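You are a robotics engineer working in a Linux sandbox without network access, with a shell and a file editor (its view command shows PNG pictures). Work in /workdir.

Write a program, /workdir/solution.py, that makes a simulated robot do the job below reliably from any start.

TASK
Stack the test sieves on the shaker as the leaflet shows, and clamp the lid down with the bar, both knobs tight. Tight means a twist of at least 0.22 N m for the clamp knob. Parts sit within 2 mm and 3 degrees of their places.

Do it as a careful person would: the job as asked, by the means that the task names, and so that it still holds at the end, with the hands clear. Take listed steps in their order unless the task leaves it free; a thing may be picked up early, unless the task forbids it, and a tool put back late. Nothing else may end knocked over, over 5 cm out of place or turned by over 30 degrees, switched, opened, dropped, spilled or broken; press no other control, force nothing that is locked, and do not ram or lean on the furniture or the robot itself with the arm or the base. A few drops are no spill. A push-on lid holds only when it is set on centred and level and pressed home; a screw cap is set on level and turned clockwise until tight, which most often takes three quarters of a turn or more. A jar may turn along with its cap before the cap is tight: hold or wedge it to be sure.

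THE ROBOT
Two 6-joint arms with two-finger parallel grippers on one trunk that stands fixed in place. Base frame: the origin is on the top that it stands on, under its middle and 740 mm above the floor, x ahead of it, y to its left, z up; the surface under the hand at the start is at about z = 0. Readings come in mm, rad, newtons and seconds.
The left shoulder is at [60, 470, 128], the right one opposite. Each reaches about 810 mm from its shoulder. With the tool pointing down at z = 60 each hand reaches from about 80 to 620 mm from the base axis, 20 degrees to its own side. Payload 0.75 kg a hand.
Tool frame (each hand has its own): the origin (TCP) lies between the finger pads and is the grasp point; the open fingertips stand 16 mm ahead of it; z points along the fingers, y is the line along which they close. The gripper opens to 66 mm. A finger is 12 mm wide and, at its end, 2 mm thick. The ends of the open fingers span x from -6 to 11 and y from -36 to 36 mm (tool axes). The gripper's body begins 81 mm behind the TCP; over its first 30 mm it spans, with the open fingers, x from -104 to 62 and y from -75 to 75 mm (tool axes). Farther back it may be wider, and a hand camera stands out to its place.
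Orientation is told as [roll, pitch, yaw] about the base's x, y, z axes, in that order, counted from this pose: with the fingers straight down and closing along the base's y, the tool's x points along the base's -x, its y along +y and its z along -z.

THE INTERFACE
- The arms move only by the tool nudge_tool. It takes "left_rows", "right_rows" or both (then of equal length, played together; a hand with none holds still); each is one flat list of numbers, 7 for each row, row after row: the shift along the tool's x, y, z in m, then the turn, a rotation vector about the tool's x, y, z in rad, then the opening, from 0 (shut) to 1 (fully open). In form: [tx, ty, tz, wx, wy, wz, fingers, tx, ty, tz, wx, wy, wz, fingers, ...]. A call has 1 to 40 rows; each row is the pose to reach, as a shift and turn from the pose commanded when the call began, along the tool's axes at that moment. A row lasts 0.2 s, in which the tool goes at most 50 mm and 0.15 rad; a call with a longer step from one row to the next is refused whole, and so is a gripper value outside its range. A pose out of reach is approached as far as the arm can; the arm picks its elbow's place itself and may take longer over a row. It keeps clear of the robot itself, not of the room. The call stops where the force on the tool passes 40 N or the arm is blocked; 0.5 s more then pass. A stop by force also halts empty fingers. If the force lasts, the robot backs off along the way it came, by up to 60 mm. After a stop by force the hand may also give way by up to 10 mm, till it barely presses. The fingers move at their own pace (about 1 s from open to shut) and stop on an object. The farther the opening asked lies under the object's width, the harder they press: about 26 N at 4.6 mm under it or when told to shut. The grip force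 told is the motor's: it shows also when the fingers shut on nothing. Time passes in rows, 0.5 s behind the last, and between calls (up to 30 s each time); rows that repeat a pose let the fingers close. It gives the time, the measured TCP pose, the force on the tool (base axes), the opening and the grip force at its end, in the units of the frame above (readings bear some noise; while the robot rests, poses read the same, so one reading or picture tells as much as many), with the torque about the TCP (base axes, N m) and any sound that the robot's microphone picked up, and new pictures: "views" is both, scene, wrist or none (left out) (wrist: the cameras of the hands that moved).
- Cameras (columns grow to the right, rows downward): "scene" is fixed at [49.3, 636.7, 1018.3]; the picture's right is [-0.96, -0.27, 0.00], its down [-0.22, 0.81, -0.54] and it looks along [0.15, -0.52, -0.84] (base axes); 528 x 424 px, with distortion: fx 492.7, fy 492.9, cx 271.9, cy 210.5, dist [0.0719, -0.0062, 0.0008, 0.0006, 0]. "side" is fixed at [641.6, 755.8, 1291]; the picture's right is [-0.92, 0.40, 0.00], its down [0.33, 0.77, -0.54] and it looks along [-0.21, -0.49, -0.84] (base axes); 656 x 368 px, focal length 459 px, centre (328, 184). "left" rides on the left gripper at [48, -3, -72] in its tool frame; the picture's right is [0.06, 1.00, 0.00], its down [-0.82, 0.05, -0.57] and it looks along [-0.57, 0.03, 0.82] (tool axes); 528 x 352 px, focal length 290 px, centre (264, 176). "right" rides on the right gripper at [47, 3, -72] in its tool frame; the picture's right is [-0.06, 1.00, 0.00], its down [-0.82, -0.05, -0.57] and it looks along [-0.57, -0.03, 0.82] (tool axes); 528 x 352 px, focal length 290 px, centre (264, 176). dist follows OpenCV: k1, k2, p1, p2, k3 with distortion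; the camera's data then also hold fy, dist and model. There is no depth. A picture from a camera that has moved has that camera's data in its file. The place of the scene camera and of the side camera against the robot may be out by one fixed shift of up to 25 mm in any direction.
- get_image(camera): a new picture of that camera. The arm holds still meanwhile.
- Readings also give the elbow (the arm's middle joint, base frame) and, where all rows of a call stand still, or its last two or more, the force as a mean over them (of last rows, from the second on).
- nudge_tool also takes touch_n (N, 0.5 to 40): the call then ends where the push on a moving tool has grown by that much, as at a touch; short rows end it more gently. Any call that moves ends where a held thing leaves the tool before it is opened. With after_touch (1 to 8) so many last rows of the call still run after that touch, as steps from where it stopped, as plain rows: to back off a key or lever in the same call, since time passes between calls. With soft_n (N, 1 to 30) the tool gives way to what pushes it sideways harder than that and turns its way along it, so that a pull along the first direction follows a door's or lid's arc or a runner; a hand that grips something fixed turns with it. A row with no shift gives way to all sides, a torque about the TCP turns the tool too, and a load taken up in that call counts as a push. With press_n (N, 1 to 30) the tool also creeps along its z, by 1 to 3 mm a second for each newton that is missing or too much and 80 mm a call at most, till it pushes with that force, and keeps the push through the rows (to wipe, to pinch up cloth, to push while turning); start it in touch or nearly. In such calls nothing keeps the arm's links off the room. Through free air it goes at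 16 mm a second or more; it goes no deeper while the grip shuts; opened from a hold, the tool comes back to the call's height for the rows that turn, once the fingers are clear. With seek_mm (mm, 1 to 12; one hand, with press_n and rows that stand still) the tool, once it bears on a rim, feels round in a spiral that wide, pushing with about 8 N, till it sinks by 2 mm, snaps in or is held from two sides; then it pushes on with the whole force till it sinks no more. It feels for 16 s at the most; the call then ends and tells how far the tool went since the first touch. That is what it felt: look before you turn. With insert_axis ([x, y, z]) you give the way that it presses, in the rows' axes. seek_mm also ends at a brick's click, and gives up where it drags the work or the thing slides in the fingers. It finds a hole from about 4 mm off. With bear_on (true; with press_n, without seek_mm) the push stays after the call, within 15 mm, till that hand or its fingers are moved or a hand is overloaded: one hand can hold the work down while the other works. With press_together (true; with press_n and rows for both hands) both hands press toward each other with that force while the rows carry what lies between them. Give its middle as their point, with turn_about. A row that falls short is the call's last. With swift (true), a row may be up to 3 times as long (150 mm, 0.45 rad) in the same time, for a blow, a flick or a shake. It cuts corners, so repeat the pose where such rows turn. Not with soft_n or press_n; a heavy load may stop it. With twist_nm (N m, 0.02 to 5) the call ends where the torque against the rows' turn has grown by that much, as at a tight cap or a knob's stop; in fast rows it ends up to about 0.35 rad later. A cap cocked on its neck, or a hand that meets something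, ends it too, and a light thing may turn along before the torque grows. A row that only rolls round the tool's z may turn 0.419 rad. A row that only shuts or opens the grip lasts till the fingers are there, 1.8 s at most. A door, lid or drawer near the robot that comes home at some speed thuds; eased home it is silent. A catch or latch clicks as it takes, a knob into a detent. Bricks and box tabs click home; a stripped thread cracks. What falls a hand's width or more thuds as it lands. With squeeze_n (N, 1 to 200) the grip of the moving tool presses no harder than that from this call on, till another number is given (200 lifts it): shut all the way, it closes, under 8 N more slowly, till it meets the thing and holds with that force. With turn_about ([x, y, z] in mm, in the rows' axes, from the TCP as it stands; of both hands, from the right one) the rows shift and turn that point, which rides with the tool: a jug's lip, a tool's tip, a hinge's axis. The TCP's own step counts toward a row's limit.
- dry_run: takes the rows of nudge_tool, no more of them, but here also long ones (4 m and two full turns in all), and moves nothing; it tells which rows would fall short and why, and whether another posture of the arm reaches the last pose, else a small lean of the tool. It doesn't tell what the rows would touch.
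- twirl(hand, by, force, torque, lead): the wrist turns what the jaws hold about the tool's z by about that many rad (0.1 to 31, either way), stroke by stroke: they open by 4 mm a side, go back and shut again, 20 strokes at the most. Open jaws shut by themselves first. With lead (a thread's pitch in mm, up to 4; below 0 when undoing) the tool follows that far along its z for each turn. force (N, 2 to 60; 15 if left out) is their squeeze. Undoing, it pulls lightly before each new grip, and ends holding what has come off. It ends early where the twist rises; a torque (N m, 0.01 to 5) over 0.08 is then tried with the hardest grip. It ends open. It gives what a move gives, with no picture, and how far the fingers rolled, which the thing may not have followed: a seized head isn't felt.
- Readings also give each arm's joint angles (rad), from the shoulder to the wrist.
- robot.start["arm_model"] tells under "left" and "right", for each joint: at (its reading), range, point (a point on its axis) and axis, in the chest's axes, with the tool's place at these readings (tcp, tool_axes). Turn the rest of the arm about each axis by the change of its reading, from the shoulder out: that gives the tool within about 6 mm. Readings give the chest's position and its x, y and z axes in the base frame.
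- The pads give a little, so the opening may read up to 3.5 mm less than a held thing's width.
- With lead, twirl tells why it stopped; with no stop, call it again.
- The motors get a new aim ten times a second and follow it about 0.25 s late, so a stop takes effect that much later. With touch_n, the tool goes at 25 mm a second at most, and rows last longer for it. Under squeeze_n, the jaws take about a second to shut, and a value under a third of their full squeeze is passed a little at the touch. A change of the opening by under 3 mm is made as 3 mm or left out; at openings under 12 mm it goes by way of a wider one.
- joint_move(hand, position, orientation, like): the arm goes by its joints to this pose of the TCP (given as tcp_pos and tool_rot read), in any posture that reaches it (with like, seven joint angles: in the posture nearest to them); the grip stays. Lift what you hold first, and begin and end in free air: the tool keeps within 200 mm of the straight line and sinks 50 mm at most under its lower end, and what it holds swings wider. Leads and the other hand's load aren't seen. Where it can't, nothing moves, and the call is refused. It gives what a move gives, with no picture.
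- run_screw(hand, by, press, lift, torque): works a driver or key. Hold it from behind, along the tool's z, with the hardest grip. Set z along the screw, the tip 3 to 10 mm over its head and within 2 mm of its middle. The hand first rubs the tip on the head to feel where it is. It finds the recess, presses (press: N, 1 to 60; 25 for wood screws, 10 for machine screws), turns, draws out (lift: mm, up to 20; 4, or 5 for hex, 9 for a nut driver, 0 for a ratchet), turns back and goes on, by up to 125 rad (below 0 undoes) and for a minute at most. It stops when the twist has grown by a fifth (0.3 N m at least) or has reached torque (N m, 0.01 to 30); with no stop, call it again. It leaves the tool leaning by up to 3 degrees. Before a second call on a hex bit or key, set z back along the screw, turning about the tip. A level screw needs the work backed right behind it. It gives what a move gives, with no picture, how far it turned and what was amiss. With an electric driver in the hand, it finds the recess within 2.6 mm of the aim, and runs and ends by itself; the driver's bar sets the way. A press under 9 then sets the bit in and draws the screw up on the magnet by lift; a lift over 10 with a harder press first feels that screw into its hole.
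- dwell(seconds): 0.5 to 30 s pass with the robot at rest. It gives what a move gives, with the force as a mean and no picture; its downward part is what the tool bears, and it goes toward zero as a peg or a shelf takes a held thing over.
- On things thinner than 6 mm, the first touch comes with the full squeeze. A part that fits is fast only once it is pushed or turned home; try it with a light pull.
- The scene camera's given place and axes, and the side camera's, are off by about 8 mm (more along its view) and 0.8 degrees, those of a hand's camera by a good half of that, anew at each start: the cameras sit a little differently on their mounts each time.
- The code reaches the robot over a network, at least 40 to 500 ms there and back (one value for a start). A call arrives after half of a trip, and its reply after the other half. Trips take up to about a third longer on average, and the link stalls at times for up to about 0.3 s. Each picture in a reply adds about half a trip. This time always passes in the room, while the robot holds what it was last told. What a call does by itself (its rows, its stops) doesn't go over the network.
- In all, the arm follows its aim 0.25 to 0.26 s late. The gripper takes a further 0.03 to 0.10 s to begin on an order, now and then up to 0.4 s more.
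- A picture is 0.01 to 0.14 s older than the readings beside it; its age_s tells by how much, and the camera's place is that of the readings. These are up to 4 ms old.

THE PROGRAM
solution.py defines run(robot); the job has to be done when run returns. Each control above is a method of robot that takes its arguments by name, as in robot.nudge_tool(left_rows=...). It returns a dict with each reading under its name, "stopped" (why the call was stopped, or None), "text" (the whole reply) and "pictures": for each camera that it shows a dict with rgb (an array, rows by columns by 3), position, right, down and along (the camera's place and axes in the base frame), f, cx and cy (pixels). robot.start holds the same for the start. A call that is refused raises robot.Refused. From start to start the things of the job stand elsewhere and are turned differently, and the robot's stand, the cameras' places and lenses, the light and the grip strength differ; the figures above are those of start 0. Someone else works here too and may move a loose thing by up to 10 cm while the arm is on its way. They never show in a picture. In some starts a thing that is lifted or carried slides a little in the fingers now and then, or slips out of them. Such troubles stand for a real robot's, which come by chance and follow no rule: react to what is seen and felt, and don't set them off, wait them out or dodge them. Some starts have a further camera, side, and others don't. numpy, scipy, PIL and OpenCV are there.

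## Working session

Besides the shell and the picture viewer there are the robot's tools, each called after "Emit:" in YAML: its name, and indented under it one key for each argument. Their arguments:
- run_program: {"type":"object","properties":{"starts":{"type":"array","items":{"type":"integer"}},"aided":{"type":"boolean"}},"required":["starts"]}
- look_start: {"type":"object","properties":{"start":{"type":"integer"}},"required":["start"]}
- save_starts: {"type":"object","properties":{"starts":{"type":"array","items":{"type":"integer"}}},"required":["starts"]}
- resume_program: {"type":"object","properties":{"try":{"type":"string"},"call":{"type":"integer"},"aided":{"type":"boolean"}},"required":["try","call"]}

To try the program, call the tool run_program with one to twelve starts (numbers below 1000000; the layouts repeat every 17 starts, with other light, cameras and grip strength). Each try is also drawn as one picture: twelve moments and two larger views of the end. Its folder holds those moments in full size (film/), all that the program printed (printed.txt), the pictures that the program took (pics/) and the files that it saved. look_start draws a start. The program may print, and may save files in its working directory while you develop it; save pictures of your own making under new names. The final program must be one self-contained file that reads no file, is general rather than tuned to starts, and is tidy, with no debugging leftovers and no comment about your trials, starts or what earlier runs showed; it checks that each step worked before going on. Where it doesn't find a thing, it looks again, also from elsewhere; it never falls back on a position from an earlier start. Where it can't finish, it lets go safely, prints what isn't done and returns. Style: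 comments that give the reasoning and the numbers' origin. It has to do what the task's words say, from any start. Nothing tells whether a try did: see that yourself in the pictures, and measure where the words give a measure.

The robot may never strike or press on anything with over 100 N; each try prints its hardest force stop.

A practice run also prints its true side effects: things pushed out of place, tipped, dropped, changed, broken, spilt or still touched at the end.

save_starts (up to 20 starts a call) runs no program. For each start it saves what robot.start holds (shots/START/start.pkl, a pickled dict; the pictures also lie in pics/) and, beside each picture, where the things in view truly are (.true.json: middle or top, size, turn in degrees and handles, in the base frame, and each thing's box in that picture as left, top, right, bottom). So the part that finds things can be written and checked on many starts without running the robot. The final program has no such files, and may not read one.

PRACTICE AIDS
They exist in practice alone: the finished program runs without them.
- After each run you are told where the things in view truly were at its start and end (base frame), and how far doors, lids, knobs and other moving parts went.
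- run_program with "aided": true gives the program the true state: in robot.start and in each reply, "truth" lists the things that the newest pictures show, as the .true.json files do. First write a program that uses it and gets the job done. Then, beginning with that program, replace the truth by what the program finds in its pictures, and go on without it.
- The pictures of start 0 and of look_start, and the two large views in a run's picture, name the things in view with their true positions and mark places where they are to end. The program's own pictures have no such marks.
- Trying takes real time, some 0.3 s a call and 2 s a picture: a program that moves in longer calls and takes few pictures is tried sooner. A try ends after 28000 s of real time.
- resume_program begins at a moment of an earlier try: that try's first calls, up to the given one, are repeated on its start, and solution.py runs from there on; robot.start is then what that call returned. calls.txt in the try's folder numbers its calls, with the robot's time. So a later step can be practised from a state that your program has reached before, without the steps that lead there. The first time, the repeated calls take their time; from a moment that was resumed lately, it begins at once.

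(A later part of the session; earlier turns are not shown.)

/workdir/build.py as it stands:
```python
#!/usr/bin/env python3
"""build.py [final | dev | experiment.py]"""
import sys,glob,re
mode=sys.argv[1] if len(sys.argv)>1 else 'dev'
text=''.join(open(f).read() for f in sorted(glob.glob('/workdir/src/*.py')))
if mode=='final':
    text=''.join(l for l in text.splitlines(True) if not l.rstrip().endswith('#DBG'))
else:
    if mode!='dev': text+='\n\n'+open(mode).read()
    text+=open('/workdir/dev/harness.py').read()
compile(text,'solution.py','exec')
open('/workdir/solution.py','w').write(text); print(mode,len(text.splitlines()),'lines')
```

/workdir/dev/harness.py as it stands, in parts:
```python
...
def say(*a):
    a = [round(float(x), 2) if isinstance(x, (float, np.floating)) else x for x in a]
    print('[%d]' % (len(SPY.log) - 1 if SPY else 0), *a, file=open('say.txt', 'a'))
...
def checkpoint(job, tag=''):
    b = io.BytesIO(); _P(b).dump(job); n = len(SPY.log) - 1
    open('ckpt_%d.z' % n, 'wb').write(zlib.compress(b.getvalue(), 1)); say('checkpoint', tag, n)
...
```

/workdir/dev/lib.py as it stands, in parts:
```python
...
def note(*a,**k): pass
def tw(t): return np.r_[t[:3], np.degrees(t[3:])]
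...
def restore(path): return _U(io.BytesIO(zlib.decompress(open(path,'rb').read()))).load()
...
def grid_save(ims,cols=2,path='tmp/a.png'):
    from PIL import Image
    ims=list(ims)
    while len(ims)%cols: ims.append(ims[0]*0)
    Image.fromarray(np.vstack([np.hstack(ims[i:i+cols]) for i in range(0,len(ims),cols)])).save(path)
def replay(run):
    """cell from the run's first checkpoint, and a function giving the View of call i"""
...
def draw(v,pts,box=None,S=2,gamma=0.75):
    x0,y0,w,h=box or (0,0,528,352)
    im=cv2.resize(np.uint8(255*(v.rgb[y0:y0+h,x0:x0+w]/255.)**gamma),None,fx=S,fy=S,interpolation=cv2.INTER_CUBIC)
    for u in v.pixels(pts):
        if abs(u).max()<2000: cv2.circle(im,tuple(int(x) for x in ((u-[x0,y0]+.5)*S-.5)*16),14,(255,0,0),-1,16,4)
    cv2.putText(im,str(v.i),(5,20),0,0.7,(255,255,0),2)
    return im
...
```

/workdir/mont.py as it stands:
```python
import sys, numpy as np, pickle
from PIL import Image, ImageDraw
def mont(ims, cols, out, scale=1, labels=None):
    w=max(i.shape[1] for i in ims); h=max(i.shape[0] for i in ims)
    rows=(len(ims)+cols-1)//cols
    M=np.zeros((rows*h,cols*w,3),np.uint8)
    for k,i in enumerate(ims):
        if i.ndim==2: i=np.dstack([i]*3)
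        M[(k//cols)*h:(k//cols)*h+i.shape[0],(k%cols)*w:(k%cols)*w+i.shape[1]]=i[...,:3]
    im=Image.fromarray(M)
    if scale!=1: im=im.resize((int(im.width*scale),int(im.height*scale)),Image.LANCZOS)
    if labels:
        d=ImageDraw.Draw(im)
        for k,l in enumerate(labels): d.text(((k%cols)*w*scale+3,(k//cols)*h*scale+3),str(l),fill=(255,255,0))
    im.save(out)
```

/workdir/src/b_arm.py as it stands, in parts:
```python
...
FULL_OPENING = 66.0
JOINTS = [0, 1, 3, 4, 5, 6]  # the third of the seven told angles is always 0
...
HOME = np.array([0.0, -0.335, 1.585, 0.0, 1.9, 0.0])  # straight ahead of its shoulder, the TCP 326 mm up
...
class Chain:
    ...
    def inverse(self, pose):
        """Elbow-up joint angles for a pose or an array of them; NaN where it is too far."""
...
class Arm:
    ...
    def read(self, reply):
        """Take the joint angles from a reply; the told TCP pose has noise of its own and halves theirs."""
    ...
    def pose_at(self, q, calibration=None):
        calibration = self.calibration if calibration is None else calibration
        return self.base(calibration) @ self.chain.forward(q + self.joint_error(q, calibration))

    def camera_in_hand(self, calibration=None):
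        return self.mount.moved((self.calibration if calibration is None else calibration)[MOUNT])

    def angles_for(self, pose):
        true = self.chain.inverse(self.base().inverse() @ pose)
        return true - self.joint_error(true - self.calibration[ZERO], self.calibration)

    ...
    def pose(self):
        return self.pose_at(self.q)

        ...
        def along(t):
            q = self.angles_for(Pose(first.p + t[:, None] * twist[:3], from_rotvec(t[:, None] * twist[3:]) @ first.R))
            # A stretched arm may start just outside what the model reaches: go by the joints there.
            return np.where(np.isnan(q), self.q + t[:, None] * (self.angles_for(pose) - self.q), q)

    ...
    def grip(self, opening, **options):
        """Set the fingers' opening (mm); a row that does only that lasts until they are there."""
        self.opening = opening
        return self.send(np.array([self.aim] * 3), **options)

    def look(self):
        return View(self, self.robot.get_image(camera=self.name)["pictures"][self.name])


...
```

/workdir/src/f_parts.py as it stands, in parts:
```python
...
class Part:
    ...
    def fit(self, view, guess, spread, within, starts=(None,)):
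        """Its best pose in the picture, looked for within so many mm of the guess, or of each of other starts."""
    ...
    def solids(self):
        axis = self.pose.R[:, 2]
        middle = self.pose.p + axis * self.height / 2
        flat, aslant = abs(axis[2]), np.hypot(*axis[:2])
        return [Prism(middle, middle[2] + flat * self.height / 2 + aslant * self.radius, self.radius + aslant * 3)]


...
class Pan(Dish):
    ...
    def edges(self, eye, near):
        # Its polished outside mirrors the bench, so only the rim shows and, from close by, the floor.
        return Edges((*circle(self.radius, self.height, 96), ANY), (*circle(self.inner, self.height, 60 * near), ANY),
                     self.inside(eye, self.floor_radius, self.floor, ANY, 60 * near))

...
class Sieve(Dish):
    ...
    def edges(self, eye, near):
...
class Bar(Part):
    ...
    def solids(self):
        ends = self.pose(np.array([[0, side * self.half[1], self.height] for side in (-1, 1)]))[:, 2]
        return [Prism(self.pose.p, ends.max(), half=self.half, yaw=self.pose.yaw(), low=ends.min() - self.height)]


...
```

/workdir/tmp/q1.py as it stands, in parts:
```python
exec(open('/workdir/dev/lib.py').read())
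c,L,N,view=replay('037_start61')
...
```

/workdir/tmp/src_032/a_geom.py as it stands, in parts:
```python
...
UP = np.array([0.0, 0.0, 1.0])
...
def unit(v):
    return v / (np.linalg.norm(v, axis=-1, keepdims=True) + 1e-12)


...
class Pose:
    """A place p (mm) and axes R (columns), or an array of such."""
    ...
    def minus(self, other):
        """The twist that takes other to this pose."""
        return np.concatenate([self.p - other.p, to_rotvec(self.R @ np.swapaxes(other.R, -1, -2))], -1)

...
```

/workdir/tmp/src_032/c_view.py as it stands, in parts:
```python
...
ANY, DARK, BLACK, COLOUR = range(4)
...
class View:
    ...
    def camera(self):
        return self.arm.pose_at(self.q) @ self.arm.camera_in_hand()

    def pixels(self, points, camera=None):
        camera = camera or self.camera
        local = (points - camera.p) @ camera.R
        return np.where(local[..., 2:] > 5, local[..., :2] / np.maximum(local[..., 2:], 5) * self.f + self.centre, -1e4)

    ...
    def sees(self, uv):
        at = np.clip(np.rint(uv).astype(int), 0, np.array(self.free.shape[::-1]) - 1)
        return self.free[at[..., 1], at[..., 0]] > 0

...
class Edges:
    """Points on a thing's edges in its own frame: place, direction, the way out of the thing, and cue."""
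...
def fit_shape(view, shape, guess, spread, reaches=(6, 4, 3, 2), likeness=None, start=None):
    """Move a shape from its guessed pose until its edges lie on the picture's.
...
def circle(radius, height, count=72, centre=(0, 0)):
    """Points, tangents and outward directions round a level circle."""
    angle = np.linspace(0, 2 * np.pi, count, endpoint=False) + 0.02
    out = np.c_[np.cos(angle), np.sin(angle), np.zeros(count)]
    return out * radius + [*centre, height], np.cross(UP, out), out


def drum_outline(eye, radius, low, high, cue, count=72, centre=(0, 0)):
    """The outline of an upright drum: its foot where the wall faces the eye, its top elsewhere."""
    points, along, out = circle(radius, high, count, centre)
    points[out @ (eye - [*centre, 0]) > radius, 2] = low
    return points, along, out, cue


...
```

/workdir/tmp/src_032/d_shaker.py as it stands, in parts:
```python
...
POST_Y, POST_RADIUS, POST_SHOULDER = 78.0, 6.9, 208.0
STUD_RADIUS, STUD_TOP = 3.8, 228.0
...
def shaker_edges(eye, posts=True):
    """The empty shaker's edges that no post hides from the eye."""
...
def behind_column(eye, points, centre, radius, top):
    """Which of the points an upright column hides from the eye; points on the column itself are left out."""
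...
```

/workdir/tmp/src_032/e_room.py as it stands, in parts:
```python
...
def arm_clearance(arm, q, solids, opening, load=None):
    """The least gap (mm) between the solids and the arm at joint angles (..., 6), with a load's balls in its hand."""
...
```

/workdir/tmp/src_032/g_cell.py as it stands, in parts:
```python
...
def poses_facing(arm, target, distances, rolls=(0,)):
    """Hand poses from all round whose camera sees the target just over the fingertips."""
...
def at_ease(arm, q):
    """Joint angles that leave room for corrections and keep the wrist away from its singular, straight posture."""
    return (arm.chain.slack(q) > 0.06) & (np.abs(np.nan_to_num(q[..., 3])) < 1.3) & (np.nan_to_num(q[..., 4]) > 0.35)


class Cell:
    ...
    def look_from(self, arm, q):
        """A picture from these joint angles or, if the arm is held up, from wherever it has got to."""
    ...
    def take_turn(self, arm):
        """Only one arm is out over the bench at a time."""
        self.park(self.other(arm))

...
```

```bash
cd /workdir && cat > dev/e13.py <<'EOF'

def run(robot):
    t = robot.start['time_s']
    import glob
    cands = {'037_start62': (331, 380), '037_start61': (381, 463), '037_start57': (297,), '037_start58': (341,)}
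    best = None
    for r, cs in cands.items():
        for c in cs:
            j = restore('/workdir/runs/%s/ckpt_%d.z' % (r, c))
            d = sum(np.abs(np.array(robot.start[a.name + '_joint angles'])[JOINTS] - a.q).sum() for a in j.arms)
            if best is None or d < best[0]: best = d, j, r, c
    job = best[1]; JOB.append(job); say(best)
    for a in job.arms: a.read(robot.start)
    checkpoint(job, 'begin')
    for arm in sorted(job.arms, key=lambda arm: -np.abs(arm.q - HOME)[:5].max()):
        job.take_turn(arm)
        arm.grip(FULL_OPENING)
        poses = poses_facing(arm, 190 * UP, (150, 180, 210, 240), (-20, 0, 20))
        q = arm.angles_for(poses)
        q = q[at_ease(arm, q)]
        q = q[arm_clearance(arm, q, job.solids(arm), arm.width) > 25]
        view = arm.look()
        marks = np.vstack([circle(45, 192, 12)[0]] + [circle(12, z, 4, (0, y))[0] for y in (-POST_Y, POST_Y) for z in (190, 232)])
        cams = arm.pose_at(q) @ arm.camera_in_hand()
        ok = np.array([view.sees(view.pixels(marks, c)).mean() for c in cams])
        steep = unit(cams.p - 190 * UP)[:, 2]
        say(arm.name, len(q), (ok == 1).sum(), np.degrees(np.arccos(steep[ok == 1])).round())
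        score = 3 * ok + steep
        for _ in range(4):
            i = score.argmax()
            v = job.look_from(arm, q[i]); note('stack', arm=arm.name)
            say(arm.name, q[i], ok[i], np.degrees(np.arccos(steep[i])), cams.p[i])
            score[np.abs(q - q[i]).max(1) < 0.45] -= 1
EOF
./build.py dev/e13.py
```

```text
dev/e13.py 2146 lines
```

Emit:
resume_program:
  try: "037_start62"
  call: 331
  aided: true

```text
start 62: the program ran to its end; ended at 892 s after 28 calls; force stops 0; side effects: none; picture: runs/038_start62/film.png
truly, at the start (base frame, mm): sieve pan middle [87.0, 139.0, 14.0], turned -158.0 degrees; test sieve middle [160.0, 295.0, 14.0], turned -93.0 degrees; test sieve middle [208.0, -214.0, 14.0], turned -110.0 degrees; test sieve middle [457.0, 518.0, 14.0], turned 122.0 degrees; test sieve middle [222.0, -80.0, 14.0], turned 150.0 degrees; test sieve middle [305.0, 574.0, 14.0], turned -146.0 degrees; test sieve middle [316.0, 319.0, 14.0], turned -80.0 degrees; sieve lid middle [321.0, -214.0, 13.0], turned -85.0 degrees; clamp bar middle [320.0, -337.0, 6.0], turned -24.0 degrees; clamp knob middle [413.0, -4.0, 10.0], turned -143.0 degrees; clamp knob middle [201.0, 409.0, 10.0], turned -128.0 degrees; sealed pellet jar middle [588.0, -540.0, 63.0], turned -84.0 degrees; sealed pellet jar middle [608.0, -440.0, 63.0], turned -85.0 degrees; leaflet middle [611.0, 102.0, 133.0], turned -88.0 degrees
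truly, at the end (base frame, mm): sieve pan middle [277.0, 120.0, 56.0], turned -168.0 degrees; test sieve middle [277.0, 120.0, 76.0], turned -11.0 degrees; test sieve middle [278.0, 120.0, 96.0], turned 172.0 degrees; test sieve middle [277.0, 120.0, 116.0], turned -148.0 degrees; test sieve middle [278.0, 120.0, 136.0], turned 52.0 degrees; test sieve middle [278.0, 120.0, 156.0], turned 174.0 degrees; test sieve middle [278.0, 121.0, 176.0], turned -59.0 degrees; sieve lid middle [278.0, 122.0, 195.0], turned 75.0 degrees; clamp bar middle [320.0, -337.0, 6.0], turned -24.0 degrees; clamp knob middle [413.0, -4.0, 10.0], turned -143.0 degrees; clamp knob middle [201.0, 409.0, 10.0], turned -128.0 degrees; sealed pellet jar middle [588.0, -540.0, 63.0], turned -84.0 degrees; sealed pellet jar middle [608.0, -440.0, 63.0], turned -85.0 degrees; leaflet middle [611.0, 102.0, 133.0], turned -88.0 degrees
```

Emit:
resume_program:
  try: "037_start61"
  call: 463
  aided: true

```text
start 61: the program ran to its end; ended at 1100 s after 26 calls; force stops 0; side effects: none; picture: runs/039_start61/film.png
truly, at the start (base frame, mm): sieve pan middle [308.0, -83.0, 14.0], turned 84.0 degrees; test sieve middle [164.0, 41.0, 14.0], turned 145.0 degrees; test sieve middle [89.0, -103.0, 14.0], turned 103.0 degrees; test sieve middle [346.0, 356.0, 14.0], turned -179.0 degrees; test sieve middle [228.0, -219.0, 14.0], turned -83.0 degrees; test sieve middle [331.0, 494.0, 14.0], turned 118.0 degrees; test sieve middle [129.0, 304.0, 14.0], turned 11.0 degrees; sieve lid middle [421.0, -308.0, 13.0], turned 157.0 degrees; clamp bar middle [392.0, -167.0, 15.0], turned -4.0 degrees; clamp knob middle [424.0, 273.0, 10.0], turned 135.0 degrees; clamp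 knob middle [46.0, 293.0, 10.0], turned 91.0 degrees; bar rest middle [465.0, -117.0, 7.0], turned -92.0 degrees; leaflet middle [608.0, 65.0, 133.0], turned -91.0 degrees
truly, at the end (base frame, mm): sieve pan middle [327.0, 120.0, 56.0], turned -37.0 degrees; test sieve middle [327.0, 121.0, 76.0], turned -66.0 degrees; test sieve middle [326.0, 121.0, 96.0], turned 171.0 degrees; test sieve middle [325.0, 121.0, 116.0], turned -164.0 degrees; test sieve middle [324.0, 121.0, 136.0], turned 167.0 degrees; test sieve middle [324.0, 121.0, 156.0], turned 136.0 degrees; test sieve middle [323.0, 121.0, 176.0], turned 109.0 degrees; sieve lid middle [322.0, 121.0, 195.0], turned 173.0 degrees; clamp bar middle [327.0, 119.0, 214.0], turned 90.0 degrees; clamp knob middle [424.0, 273.0, 10.0], turned 135.0 degrees; clamp knob middle [46.0, 293.0, 10.0], turned 91.0 degrees; leaflet middle [608.0, 65.0, 133.0], turned -91.0 degrees; bar rest middle [465.0, -117.0, 7.0], turned -92.0 degrees
```

Emit:
resume_program:
  try: "037_start57"
  call: 297
  aided: true

```text
start 57: the program ran to its end; ended at 851 s after 25 calls; force stops 0; side effects: none; picture: runs/040_start57/film.png
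truly, at the start (base frame, mm): sieve pan middle [326.0, -92.0, 14.0], turned -7.0 degrees; test sieve middle [121.0, 187.0, 14.0], turned -135.0 degrees; test sieve middle [283.0, -346.0, 14.0], turned -19.0 degrees; test sieve middle [469.0, 454.0, 14.0], turned -65.0 degrees; test sieve middle [190.0, -34.0, 14.0], turned 72.0 degrees; test sieve middle [268.0, 366.0, 14.0], turned 76.0 degrees; test sieve middle [482.0, 37.0, 14.0], turned -11.0 degrees; sieve lid middle [319.0, -211.0, 13.0], turned -81.0 degrees; clamp bar middle [519.0, -221.0, 9.0], turned -42.0 degrees; clamp knob middle [457.0, 554.0, 10.0], turned 4.0 degrees; clamp knob middle [169.0, 318.0, 10.0], turned 83.0 degrees; bar rest middle [478.0, -172.0, 7.0], turned -99.0 degrees; leaflet middle [646.0, 123.0, 133.0], turned -91.0 degrees
truly, at the end (base frame, mm): sieve pan middle [327.0, 120.0, 56.0], turned 45.0 degrees; test sieve middle [327.0, 120.0, 76.0], turned 13.0 degrees; test sieve middle [327.0, 119.0, 96.0], turned -148.0 degrees; test sieve middle [328.0, 120.0, 116.0], turned 116.0 degrees; test sieve middle [328.0, 120.0, 136.0], turned 50.0 degrees; test sieve middle [327.0, 120.0, 156.0], turned 139.0 degrees; test sieve middle [328.0, 120.0, 176.0], turned 28.0 degrees; sieve lid middle [328.0, 121.0, 195.0], turned -81.0 degrees; clamp bar middle [519.0, -221.0, 9.0], turned -42.0 degrees; clamp knob middle [457.0, 554.0, 10.0], turned 4.0 degrees; clamp knob middle [169.0, 318.0, 10.0], turned 83.0 degrees; bar rest middle [478.0, -172.0, 7.0], turned -99.0 degrees; leaflet middle [646.0, 123.0, 133.0], turned -91.0 degrees
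```

```bash
cd /workdir && cat runs/038*/say.txt | cut -c1-250; cat > tmp/q4.py <<'EOF'
exec(open('/workdir/dev/lib.py').read())
def stack_shaker(eye):
    e=shaker_edges(eye)
    hid=behind_column(eye,e.points,(0,0),42,193)|(np.hypot(*e.points[:,:2].T)<42)
    return Edges(*((e.points[k],e.along[k],e.out[k],cue) for cue in (ANY,DARK) for k in [~hid&(e.cues==cue)]))
ims=[]
for run in ('038','039','040'):
    c,L,N,view=replay(run)
    for t,i,k in N:
        if t!='stack': continue
        v=view(i)
        fs=fit_shape(v,stack_shaker,Pose(),[2,2,2,.005,.005,.005],(4,3,2,1.5))
        place=Pose([0,0,182])
        fl=c.lid.fit(v,fs.pose@place,[5,5,0.7,.005,.005,1e-4],7)
        d=(fs.pose.inverse()@fl.pose).p-place.p
        print(run,i,k['arm'],'shaker',fs.pose(np.array([[0,0,190.]]))[0]-[0,0,190],tw(fs.pose.minus(Pose()))[3:],fs.matched,round(fs.share,2),'lid abs',fl.pose.p-place.p,round(fl.share,2),'diff',d)
        eye=v.camera.p
        if len(ims)<40: ims.append(draw(v,np.vstack([fs.pose(stack_shaker(eye).points),fl.pose(c.lid.edges(fl.pose.inverse()(eye[None])[0],True).points)]),S=1.2))
grid_save([ims[j] for j in (0,1,4,5,8,12)])
EOF
python tmp/q4.py
```

```text
[0] (np.float64(0.009123172655413445), <<run_path>.Job object at 0x7fe2d7b85be0>, '037_start62', 331)
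[0] checkpoint begin 0
[2] right 76 31 [66. 66. 66. 63. 66. 66. 63. 63. 66. 66. 66. 66. 63. 66. 66. 66. 52. 52. 52. 52. 48. 52. 48. 53. 48. 53. 53. 39. 39. 22. 22.]
[6] right [ 1.11  0.37  0.86  0.19  1.21 -2.85] 1.0 21.73 [ 28.03 -84.33 412.95]
[8] right [ 1.14  0.64  0.42  0.06  1.66 -1.1 ] 1.0 39.27 [  30.97 -129.28  352.57]
[11] right [1.04 0.47 0.8  0.49 1.32 2.04] 0.93 20.09 [-18.36 -69.75 387.23]
[13] right [ 1.06  0.36  0.88  0.23  1.48 -0.4 ] 1.0 48.4 [  -4.39 -179.42  349.34]
[16] left 539 70 [67. 64. 67. 67. 66. 66. 64. 67. 66. 64. 64. 67. 66. 66. 64. 66. 66. 53. 49. 53. 53. 52. 49. 53. 49. 53. 52. 49. 52. 52. 49. 49. 49. 34. 34. 40. 38. 34. 38. 38. 34. 34. 34. 34. 34. 40. 40. 26. 19. 26. 26. 19. 19. 19.
 26. 28. 26. 19. 19. 19. 28. 28. 18.  4. 20. 20. 11. 22. 22. 22.]
[19] left [ 1.05 -0.01  1.25 -0.11  1.56 -2.92] 1.0 3.83 [ 14.    -7.83 429.47]
[22] left [ 0.88 -0.19  1.5   0.28  1.43  1.72] 1.0 17.88 [-64.01  36.49 418.42]
[25] left [ 1.    0.38  0.67 -0.04  2.   -2.97] 1.0 18.72 [ 57.45 -51.28 417.31]
[28] left [1.06 0.26 0.87 0.03 2.09 0.53] 1.0 18.72 [-68.77  34.67 417.31]
[28] cpu 0.44 time None
038 6 right shaker [ 0.29 -0.52 -0.62] [0.06 0.04 0.01] 134 0.97 lid abs [-0.18  2.28 -1.51] 0.97 diff [-0.46  2.79 -0.89]
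038 8 right shaker [ 0.25 -0.23 -1.05] [0.03 0.01 0.09] 53 0.9 lid abs [-0.47  3.89 -2.02] 0.89 diff [-0.71  4.12 -0.97]
038 11 right shaker [-0.55 -0.12  0.62] [0.05 0.19 0.13] 126 1.0 lid abs [-0.04  2.24 -0.54] 0.93 diff [ 0.54  2.36 -1.17]
038 13 right shaker [ 0.25 -1.22 -0.38] [ 0.06 -0.01 -0.  ] 43 0.9 lid abs [ 0.3   3.24 -0.72] 0.83 diff [ 0.05  4.45 -0.35]
038 19 left shaker [-0.62  1.35 -1.02] [0.04 0.05 0.03] 132 0.92 lid abs [-0.9   3.11 -1.55] 0.97 diff [-0.27  1.75 -0.53]
038 22 left shaker [ 0.05  0.01 -0.22] [-0.01  0.01  0.  ] 135 0.96 lid abs [ 0.79  1.12 -1.4 ] 0.99 diff [ 0.74  1.11 -1.18]
038 25 left shaker [ 0.09  0.07 -0.05] [-0.06  0.07  0.06] 134 0.95 lid abs [-0.84  2.47 -0.95] 0.98 diff [-0.91  2.4  -0.9 ]
038 28 left shaker [ 0.04 -1.16 -0.45] [-0.16 -0.16 -0.02] 151 0.97 lid abs [ 1.14  0.05 -1.24] 0.98 diff [ 1.08  1.24 -0.79]
039 5 left shaker [ 0.04  0.03 -1.2 ] [-0.01  0.    0.02] 37 0.27 lid abs [-5.36  0.81 -1.18] 0.48 diff [-5.4   0.78  0.02]
039 8 left shaker [ 0.09 -0.16  0.72] [ 0.02 -0.16 -0.13] 45 0.32 lid abs [-5.32  0.9   0.26] 0.54 diff [-5.43  1.04 -0.44]
039 10 left shaker [-0.65  0.14 -0.91] [-0.01 -0.05 -0.14] 33 0.26 lid abs [-5.96  1.22 -0.98] 0.54 diff [-5.31  1.07 -0.06]
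039 13 left shaker [-0.28  0.07 -1.49] [0.08 0.04 0.03] 62 0.4 lid abs [-5.87  0.22 -0.8 ] 0.53 diff [-5.59  0.15  0.68]
039 19 right shaker [0.25 0.22 0.56] [ 0.   -0.04  0.03] 35 0.45 lid abs [-5.61  1.58 -0.48] 0.55 diff [-5.86  1.36 -1.04]
039 21 right shaker [-0.57 -0.17  0.93] [0.07 0.03 0.04] 32 0.65 lid abs [-5.53  0.71  1.01] 0.45 diff [-4.96  0.87  0.07]
039 23 right shaker [-0.24 -0.28  0.78] [ 0.01 -0.08  0.05] 28 0.61 lid abs [-5.83  2.03  0.28] 0.55 diff [-5.6   2.32 -0.49]
039 26 right shaker [-0.3   0.22 -0.42] [ 0.04 -0.04  0.01] 115 0.77 lid abs [-5.16  1.8  -0.18] 0.56 diff [-4.86  1.58  0.24]
040 4 left shaker [-0.31 -0.37 -0.84] [ 0.01 -0.07  0.02] 128 0.91 lid abs [ 0.34  0.36 -2.55] 0.96 diff [ 0.64  0.72 -1.71]
040 7 left shaker [-0.91  0.46  0.93] [-0.04  0.1   0.05] 123 0.88 lid abs [-0.99  0.89 -0.32] 0.96 diff [-0.07  0.43 -1.25]
040 10 left shaker [-0.29  0.31 -0.6 ] [ 0.05 -0.04  0.02] 140 0.99 lid abs [ 0.74 -0.27 -1.81] 1.0 diff [ 1.01 -0.59 -1.21]
040 12 left shaker [-0.43 -0.46 -0.62] [ 0.    0.03 -0.01] 138 0.9 lid abs [ 0.85 -0.37 -1.51] 0.99 diff [ 1.28  0.09 -0.89]
040 18 right shaker [ 0.35 -0.06  0.48] [-0.    0.05  0.01] 76 0.97 lid abs [ 0.39  1.62 -0.25] 1.0 diff [ 0.05  1.68 -0.73]
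040 21 right shaker [ 0.22 -0.24  0.61] [-0.1   0.1  -0.01] 119 0.98 lid abs [0.96 1.19 0.08] 1.0 diff [ 0.76  1.45 -0.53]
040 23 right shaker [-0.56 -0.02 -0.56] [-0.1  -0.11  0.01] 65 0.92 lid abs [1.   1.52 0.14] 0.85 diff [1.54 1.55 0.7 ]
040 25 right shaker [-0.11 -1.14  0.27] [ 0.05 -0.08 -0.03] 46 0.94 lid abs [ 0.35  2.1  -0.38] 0.89 diff [ 0.44  3.23 -0.65]
```

View /workdir/tmp/a.png

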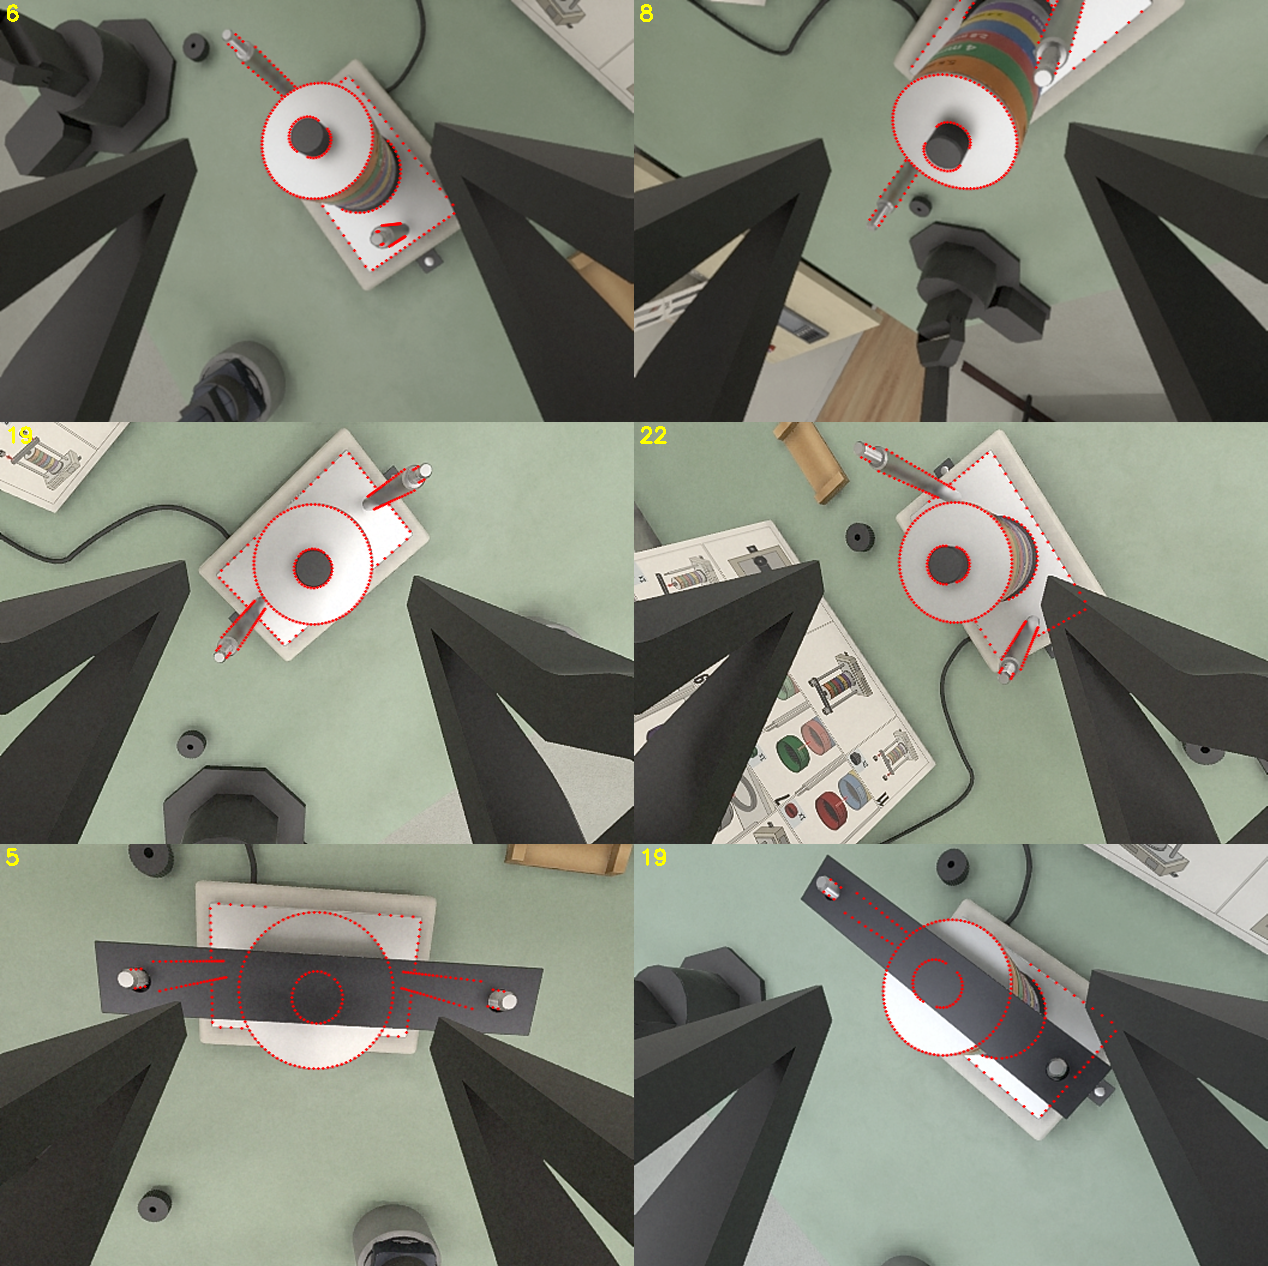

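```bash
cd /workdir && cat > tmp/q5.py <<'EOF'
exec(open('/workdir/dev/lib.py').read())
def stack_shaker(eye,tops=True):
    e=shaker_edges(eye)
    hid=behind_column(eye,e.points,(0,0),42,193)|(np.hypot(*e.points[:,:2].T)<42)
    return Edges(*((e.points[k],e.along[k],e.out[k],cue) for cue in (ANY,DARK) for k in [~hid&(e.cues==cue)]))
shapes={'disc':lambda eye:Edges(drum_outline(eye,40,8.5,9.5,ANY,96)),'knob':lambda eye:Edges(drum_outline(eye,12,10,26,DARK,36))}
def tri(rays):
    A=sum(np.eye(3)-np.outer(d,d) for e,d in rays); b=sum((np.eye(3)-np.outer(d,d))@e for e,d in rays)
    p=np.linalg.solve(A,b); return p,np.array([(e+d*(p[2]-e[2])/d[2]-p)[:2] for e,d in rays])
for run in ('038','040'):
    c,L,N,view=replay(run); R={k:[] for k in list(shapes)+['s+','s-']}
    for t,i,k in N:
        if t!='stack': continue
        v=view(i)
        fs=fit_shape(v,stack_shaker,Pose(),[2,2,2,.005,.005,.005],(4,3,2,1.5))
        if fs.matched<100: continue
        inv=fs.pose.inverse(); eye=inv(v.camera.p[None])[0]
        for n,s in shapes.items():
            f=fit_shape(v,s,fs.pose@Pose([0,0,182]),[5,5,5,.001,.001,1e-4],(6,4,3,2,1.5))
            p=inv(f.pose(np.array([[0,0,9. if n=='disc' else 18]])))[0]
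            R[n].append((eye,unit(p-eye))); print(run,i,n,p,round(f.share,2),end=' | ')
        for n,y in (('s+',78),('s-',-78)):
            f=fit_shape(v,lambda e:Edges((*circle(3.8,0,24),ANY)),fs.pose@Pose([0,y,228]),[2,2,.1,.001,.001,1e-4],(2,2,1.5))
            p=inv(f.pose.p[None])[0]; R[n].append((eye,unit(p-eye))); print(n,p,round(f.share,2),end=' ')
        print()
    for n in R:
        p,r=tri(R[n]); print(n,p,r.T)
EOF
python tmp/q5.py
```

```text
038 6 disc [ -0.52   2.93 189.73] 1.0 | 038 6 knob [ -0.91   4.53 194.07] 1.0 | s+ [  0.25  79.08 228.  ] 0.75 s- [ -0.58 -78.1  228.  ] 0.79 
038 11 disc [  0.59   2.47 189.47] 1.0 | 038 11 knob [  0.78   3.8  194.5 ] 1.0 | s+ [  0.  78. 228.] 0.0 s- [  0.57 -77.8  228.  ] 0.75 
038 19 disc [ -0.26   1.92 190.65] 0.94 | 038 19 knob [ -0.38   1.4  198.19] 1.0 | s+ [ -0.08  78.07 228.  ] 0.92 s- [  0.23 -78.62 228.  ] 0.88 
038 22 disc [  0.95   1.   189.05] 0.99 | 038 22 knob [  1.39   0.67 196.1 ] 1.0 | s+ [  0.06  78.   228.  ] 0.96 s- [  0.25 -78.91 228.  ] 0.96 
038 25 disc [ -1.08   2.53 189.57] 0.96 | 038 25 knob [ -1.69   3.03 195.89] 1.0 | s+ [  0.16  78.72 228.  ] 0.75 s- [ -0.2  -78.02 228.  ] 0.79 
038 28 disc [  1.23   1.21 189.74] 0.99 | 038 28 knob [  1.78   0.82 196.27] 1.0 | s+ [  0.55  78.47 228.  ] 0.92 s- [  0.52 -78.78 228.  ] 1.0 
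disc [ -0.02   1.61 193.02] [[-0.09  0.24 -0.1  -0.15 -0.19  0.26]
 [ 0.04 -0.44  0.2   0.02  0.08  0.08]]
knob [ -0.05   1.45 201.43] [[ 0.08  0.08 -0.12 -0.12 -0.17  0.21]
 [ 0.09 -0.31 -0.21  0.09  0.17  0.15]]
s+ [  0.15  78.16 228.41] [[ 0.16 -0.2  -0.2  -0.23  0.14  0.25]
 [ 0.56 -0.54 -0.27 -0.25  0.28  0.22]]
s- [  0.07 -77.99 229.39] [[-0.43  0.33  0.26 -0.28  0.16 -0.05]
 [-0.17  0.26 -0.16 -0.08  0.15  0.03]]
040 4 disc [  0.55   0.76 187.28] 0.97 | 040 4 knob [  0.63   0.73 196.67] 1.0 | s+ [ -0.31  78.7  228.  ] 0.83 s- [ -0.29 -78.18 228.  ] 0.83 
040 7 disc [ -0.09   0.47 187.98] 0.89 | 040 7 knob [ -0.07   0.6  196.95] 1.0 | s+ [  0.15  78.74 228.  ] 0.75 s- [  0.19 -78.19 228.  ] 0.67 
040 10 disc [  1.14  -0.76 188.98] 0.99 | 040 10 knob [  1.5   -1.67 194.44] 1.0 | s+ [  0.32  78.11 228.  ] 0.83 s- [  0.15 -79.09 228.  ] 0.75 
040 12 disc [  1.4    0.07 189.72] 0.99 | 040 12 knob [  2.11  -0.61 195.18] 1.0 | s+ [  0.06  78.44 228.  ] 0.88 s- [  0.47 -79.09 228.  ] 0.71 
040 21 disc [  0.8    1.48 190.42] 1.0 | 040 21 knob [  0.82   2.31 196.72] 1.0 | s+ [ -0.  78. 228.] 0.0 s- [  0.77 -77.63 228.  ] 0.92 
disc [  0.4    0.53 193.29] [[ 0.   -0.21  0.06  0.02  0.12]
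 [-0.09  0.09 -0.07  0.14 -0.08]]
knob [  0.33   0.52 201.63] [[ 0.17 -0.14  0.   -0.04  0.01]
 [-0.06  0.2  -0.08 -0.02 -0.05]]
s+ [  0.05  78.41 228.04] [[-0.35  0.11  0.27  0.   -0.05]
 [ 0.27  0.32 -0.3   0.02 -0.45]]
s- [  0.02 -77.57 230.  ] [[-0.36  0.3  -0.23 -0.19  0.52]
 [ 0.04  0.25 -0.03 -0.3   0.05]]
```

```bash
cd /workdir && cat > tmp/q5.py <<'EOF'
exec(open('/workdir/dev/lib.py').read())
tips=lambda eye: Edges(*((*circle(STUD_RADIUS,STUD_TOP,24,(0,y)),ANY) for y in (-POST_Y,POST_Y)))
def tri(rays):
    A=sum(np.eye(3)-np.outer(d,d) for e,d in rays); b=sum((np.eye(3)-np.outer(d,d))@e for e,d in rays)
    p=np.linalg.solve(A,b); return p,np.array([(e+d*(p[2]-e[2])/d[2]-p)[:2] for e,d in rays])
for run in ('038','039','040'):
    c,L,N,view=replay(run); R=[]
    for t,i,k in N:
        if t!='stack': continue
        v=view(i)
        fs=fit_shape(v,tips,Pose(),[2,2,2,.001,.001,.003],(4,3,2,1.5))
        inv=fs.pose.inverse(); eye=inv(v.camera.p[None])[0]
        f=fit_shape(v,lambda eye:c.lid.edges(eye,False),fs.pose@Pose([0,0,182]),[5,5,5,.001,.001,1e-4],(8,6,4,3,2,1.5))
        p=inv(f.pose(np.array([[0,0,9.]])))[0]; d=unit(p-eye)
        ang=np.degrees(np.arccos(-d[2]))
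        print(run,i,k['arm'],'angle',round(ang),'studs',fs.pose.p,round(fs.share,2),round(fs.in_view,2),'lid',p,round(f.share,2),'at193',eye+d*(193-eye[2])/d[2],'at192',(eye+d*(192-eye[2])/d[2])[:2])
        if fs.in_view>.9 and ang<42: R.append((eye,d))
    print(*tri(R)[0:1],tri(R)[1].T)
EOF
python tmp/q5.py
```

```text
038 6 right angle 22 studs [-0.22  0.02  0.4 ] 0.75 1.0 lid [ -0.03   2.44 188.6 ] 0.98 at193 [  0.52   0.71 193.  ] at192 [0.39 1.11]
038 8 right angle 39 studs [-0.51  0.26 -0.48] 0.67 1.0 lid [ -0.09   4.08 188.88] 0.88 at193 [  0.66   0.81 193.  ] at192 [0.48 1.6 ]
038 11 right angle 21 studs [0.08 0.03 1.08] 0.8 0.62 lid [ -0.07   2.38 188.86] 0.98 at193 [ -0.48   0.86 193.  ] at192 [-0.38  1.22]
038 13 right angle 49 studs [ 0.28 -0.77  1.91] 0.85 1.0 lid [  0.03   3.96 188.39] 0.83 at193 [ -0.08  -1.33 193.  ] at192 [-0.05 -0.18]
038 19 left angle 5 studs [-0.28  1.05  0.12] 0.85 1.0 lid [ -0.7    1.88 188.07] 0.94 at193 [ -0.39   1.64 193.  ] at192 [-0.46  1.68]
038 22 left angle 18 studs [-0.02 -0.39  0.65] 0.92 1.0 lid [  1.04   1.35 187.97] 0.99 at193 [ -0.37   2.14 193.  ] at192 [-0.09  1.99]
038 25 left angle 19 studs [-0.57  0.59  0.84] 0.71 1.0 lid [ -0.53   2.04 188.41] 0.98 at193 [  0.65   0.92 193.  ] at192 [0.39 1.17]
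038 28 left angle 19 studs [-0.15 -0.91  1.27] 0.98 1.0 lid [  1.42   0.92 187.92] 0.99 at193 [ -0.13   1.68 193.  ] at192 [0.17 1.53]
[  0.14   1.6  191.49] [[ 0.19  0.24 -0.63 -0.09  0.12  0.18]
 [-0.3   0.4   0.11  0.31 -0.31 -0.15]]
039 5 left angle 6 studs [-0.04 -0.13 -0.04] 0.75 1.0 lid [ -4.94   0.93 190.91] 0.52 at193 [ -4.75   1.   193.  ] at192 [-4.84  0.97]
039 8 left angle 4 studs [-0.01  0.1   2.62] 0.85 1.0 lid [ -1.47  -0.45 208.16] 0.35 at193 [ -1.13   0.69 193.  ] at192 [-1.11  0.76]
039 10 left angle 3 studs [-0.61  0.31  0.21] 0.73 1.0 lid [ -4.13   0.61 194.55] 0.33 at193 [ -4.07   0.67 193.  ] at192 [-4.04  0.7 ]
039 13 left angle 11 studs [-0.09 -0.39 -0.32] 0.85 1.0 lid [ -5.96   1.02 192.  ] 0.55 at193 [ -6.07   1.18 193.  ] at192 [-5.97  1.02]
039 19 right angle 23 studs [ 0.23 -0.34  1.27] 0.83 1.0 lid [ -5.01   0.97 191.65] 0.44 at193 [ -4.94   0.39 193.  ] at192 [-4.99  0.82]
039 21 right angle 49 studs [ 0.56  0.64 -0.88] 0.71 1.0 lid [ -6.2   -0.6  193.41] 0.43 at193 [ -5.96  -0.2  193.  ] at192 [-5.37  0.77]
039 23 right angle 49 studs [-0.1   0.9  -0.23] 0.69 1.0 lid [ -5.75   1.48 191.17] 0.55 at193 [ -5.79  -0.6  193.  ] at192 [-5.77  0.54]
039 26 right angle 18 studs [ 0.24 -0.09  0.08] 0.88 0.5 lid [ -5.69   1.9  191.48] 0.56 at193 [ -6.11   1.63 193.  ] at192 [-5.84  1.81]
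[ -4.18   0.87 191.66] [[-0.69  3.08  0.16 -1.75 -0.82]
 [ 0.09 -0.08 -0.15  0.1   0.09]]
040 4 left angle 3 studs [-0.01 -0.27 -0.45] 0.81 1.0 lid [  0.29   0.67 186.88] 0.98 at193 [  0.14   0.34 193.  ] at192 [0.17 0.39]
040 7 left angle 4 studs [-0.35  0.54  1.88] 0.71 1.0 lid [ -0.63   0.48 186.78] 0.93 at193 [ -0.28   0.65 193.  ] at192 [-0.34  0.62]
040 10 left angle 18 studs [-0.33  0.31  0.94] 0.79 1.0 lid [  1.2   -0.81 187.27] 0.99 at193 [  0.3    0.81 193.  ] at192 [0.46 0.53]
040 12 left angle 18 studs [ 0.04 -1.13  0.09] 0.71 1.0 lid [  0.97   0.67 188.78] 0.99 at193 [ -0.18   1.38 193.  ] at192 [0.09 1.21]
040 18 right angle 23 studs [0.68 0.6  1.3 ] 0.77 1.0 lid [ -0.29   1.18 189.  ] 1.0 at193 [ -0.22  -0.48 193.  ] at192 [-0.24 -0.06]
040 21 right angle 20 studs [ 1.33 -0.37 -0.02] 0.67 0.62 lid [ -0.37   1.69 190.82] 1.0 at193 [ -0.57   0.91 193.  ] at192 [-0.48  1.26]
040 23 right angle 49 studs [ 1.15  0.44 -0.25] 0.71 1.0 lid [ -0.52   0.72 191.84] 0.82 at193 [ -1.49  -0.18 193.  ] at192 [-0.66  0.6 ]
040 25 right angle 49 studs [-0.14 -0.46  1.81] 0.77 1.0 lid [  0.5    2.82 188.61] 0.9 at193 [  0.32  -2.22 193.  ] at192 [ 0.36 -1.07]
[  0.08   0.55 191.31] [[ 0.1  -0.46  0.49  0.2  -0.33]
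 [-0.12  0.05 -0.22  0.55 -0.33]]
```

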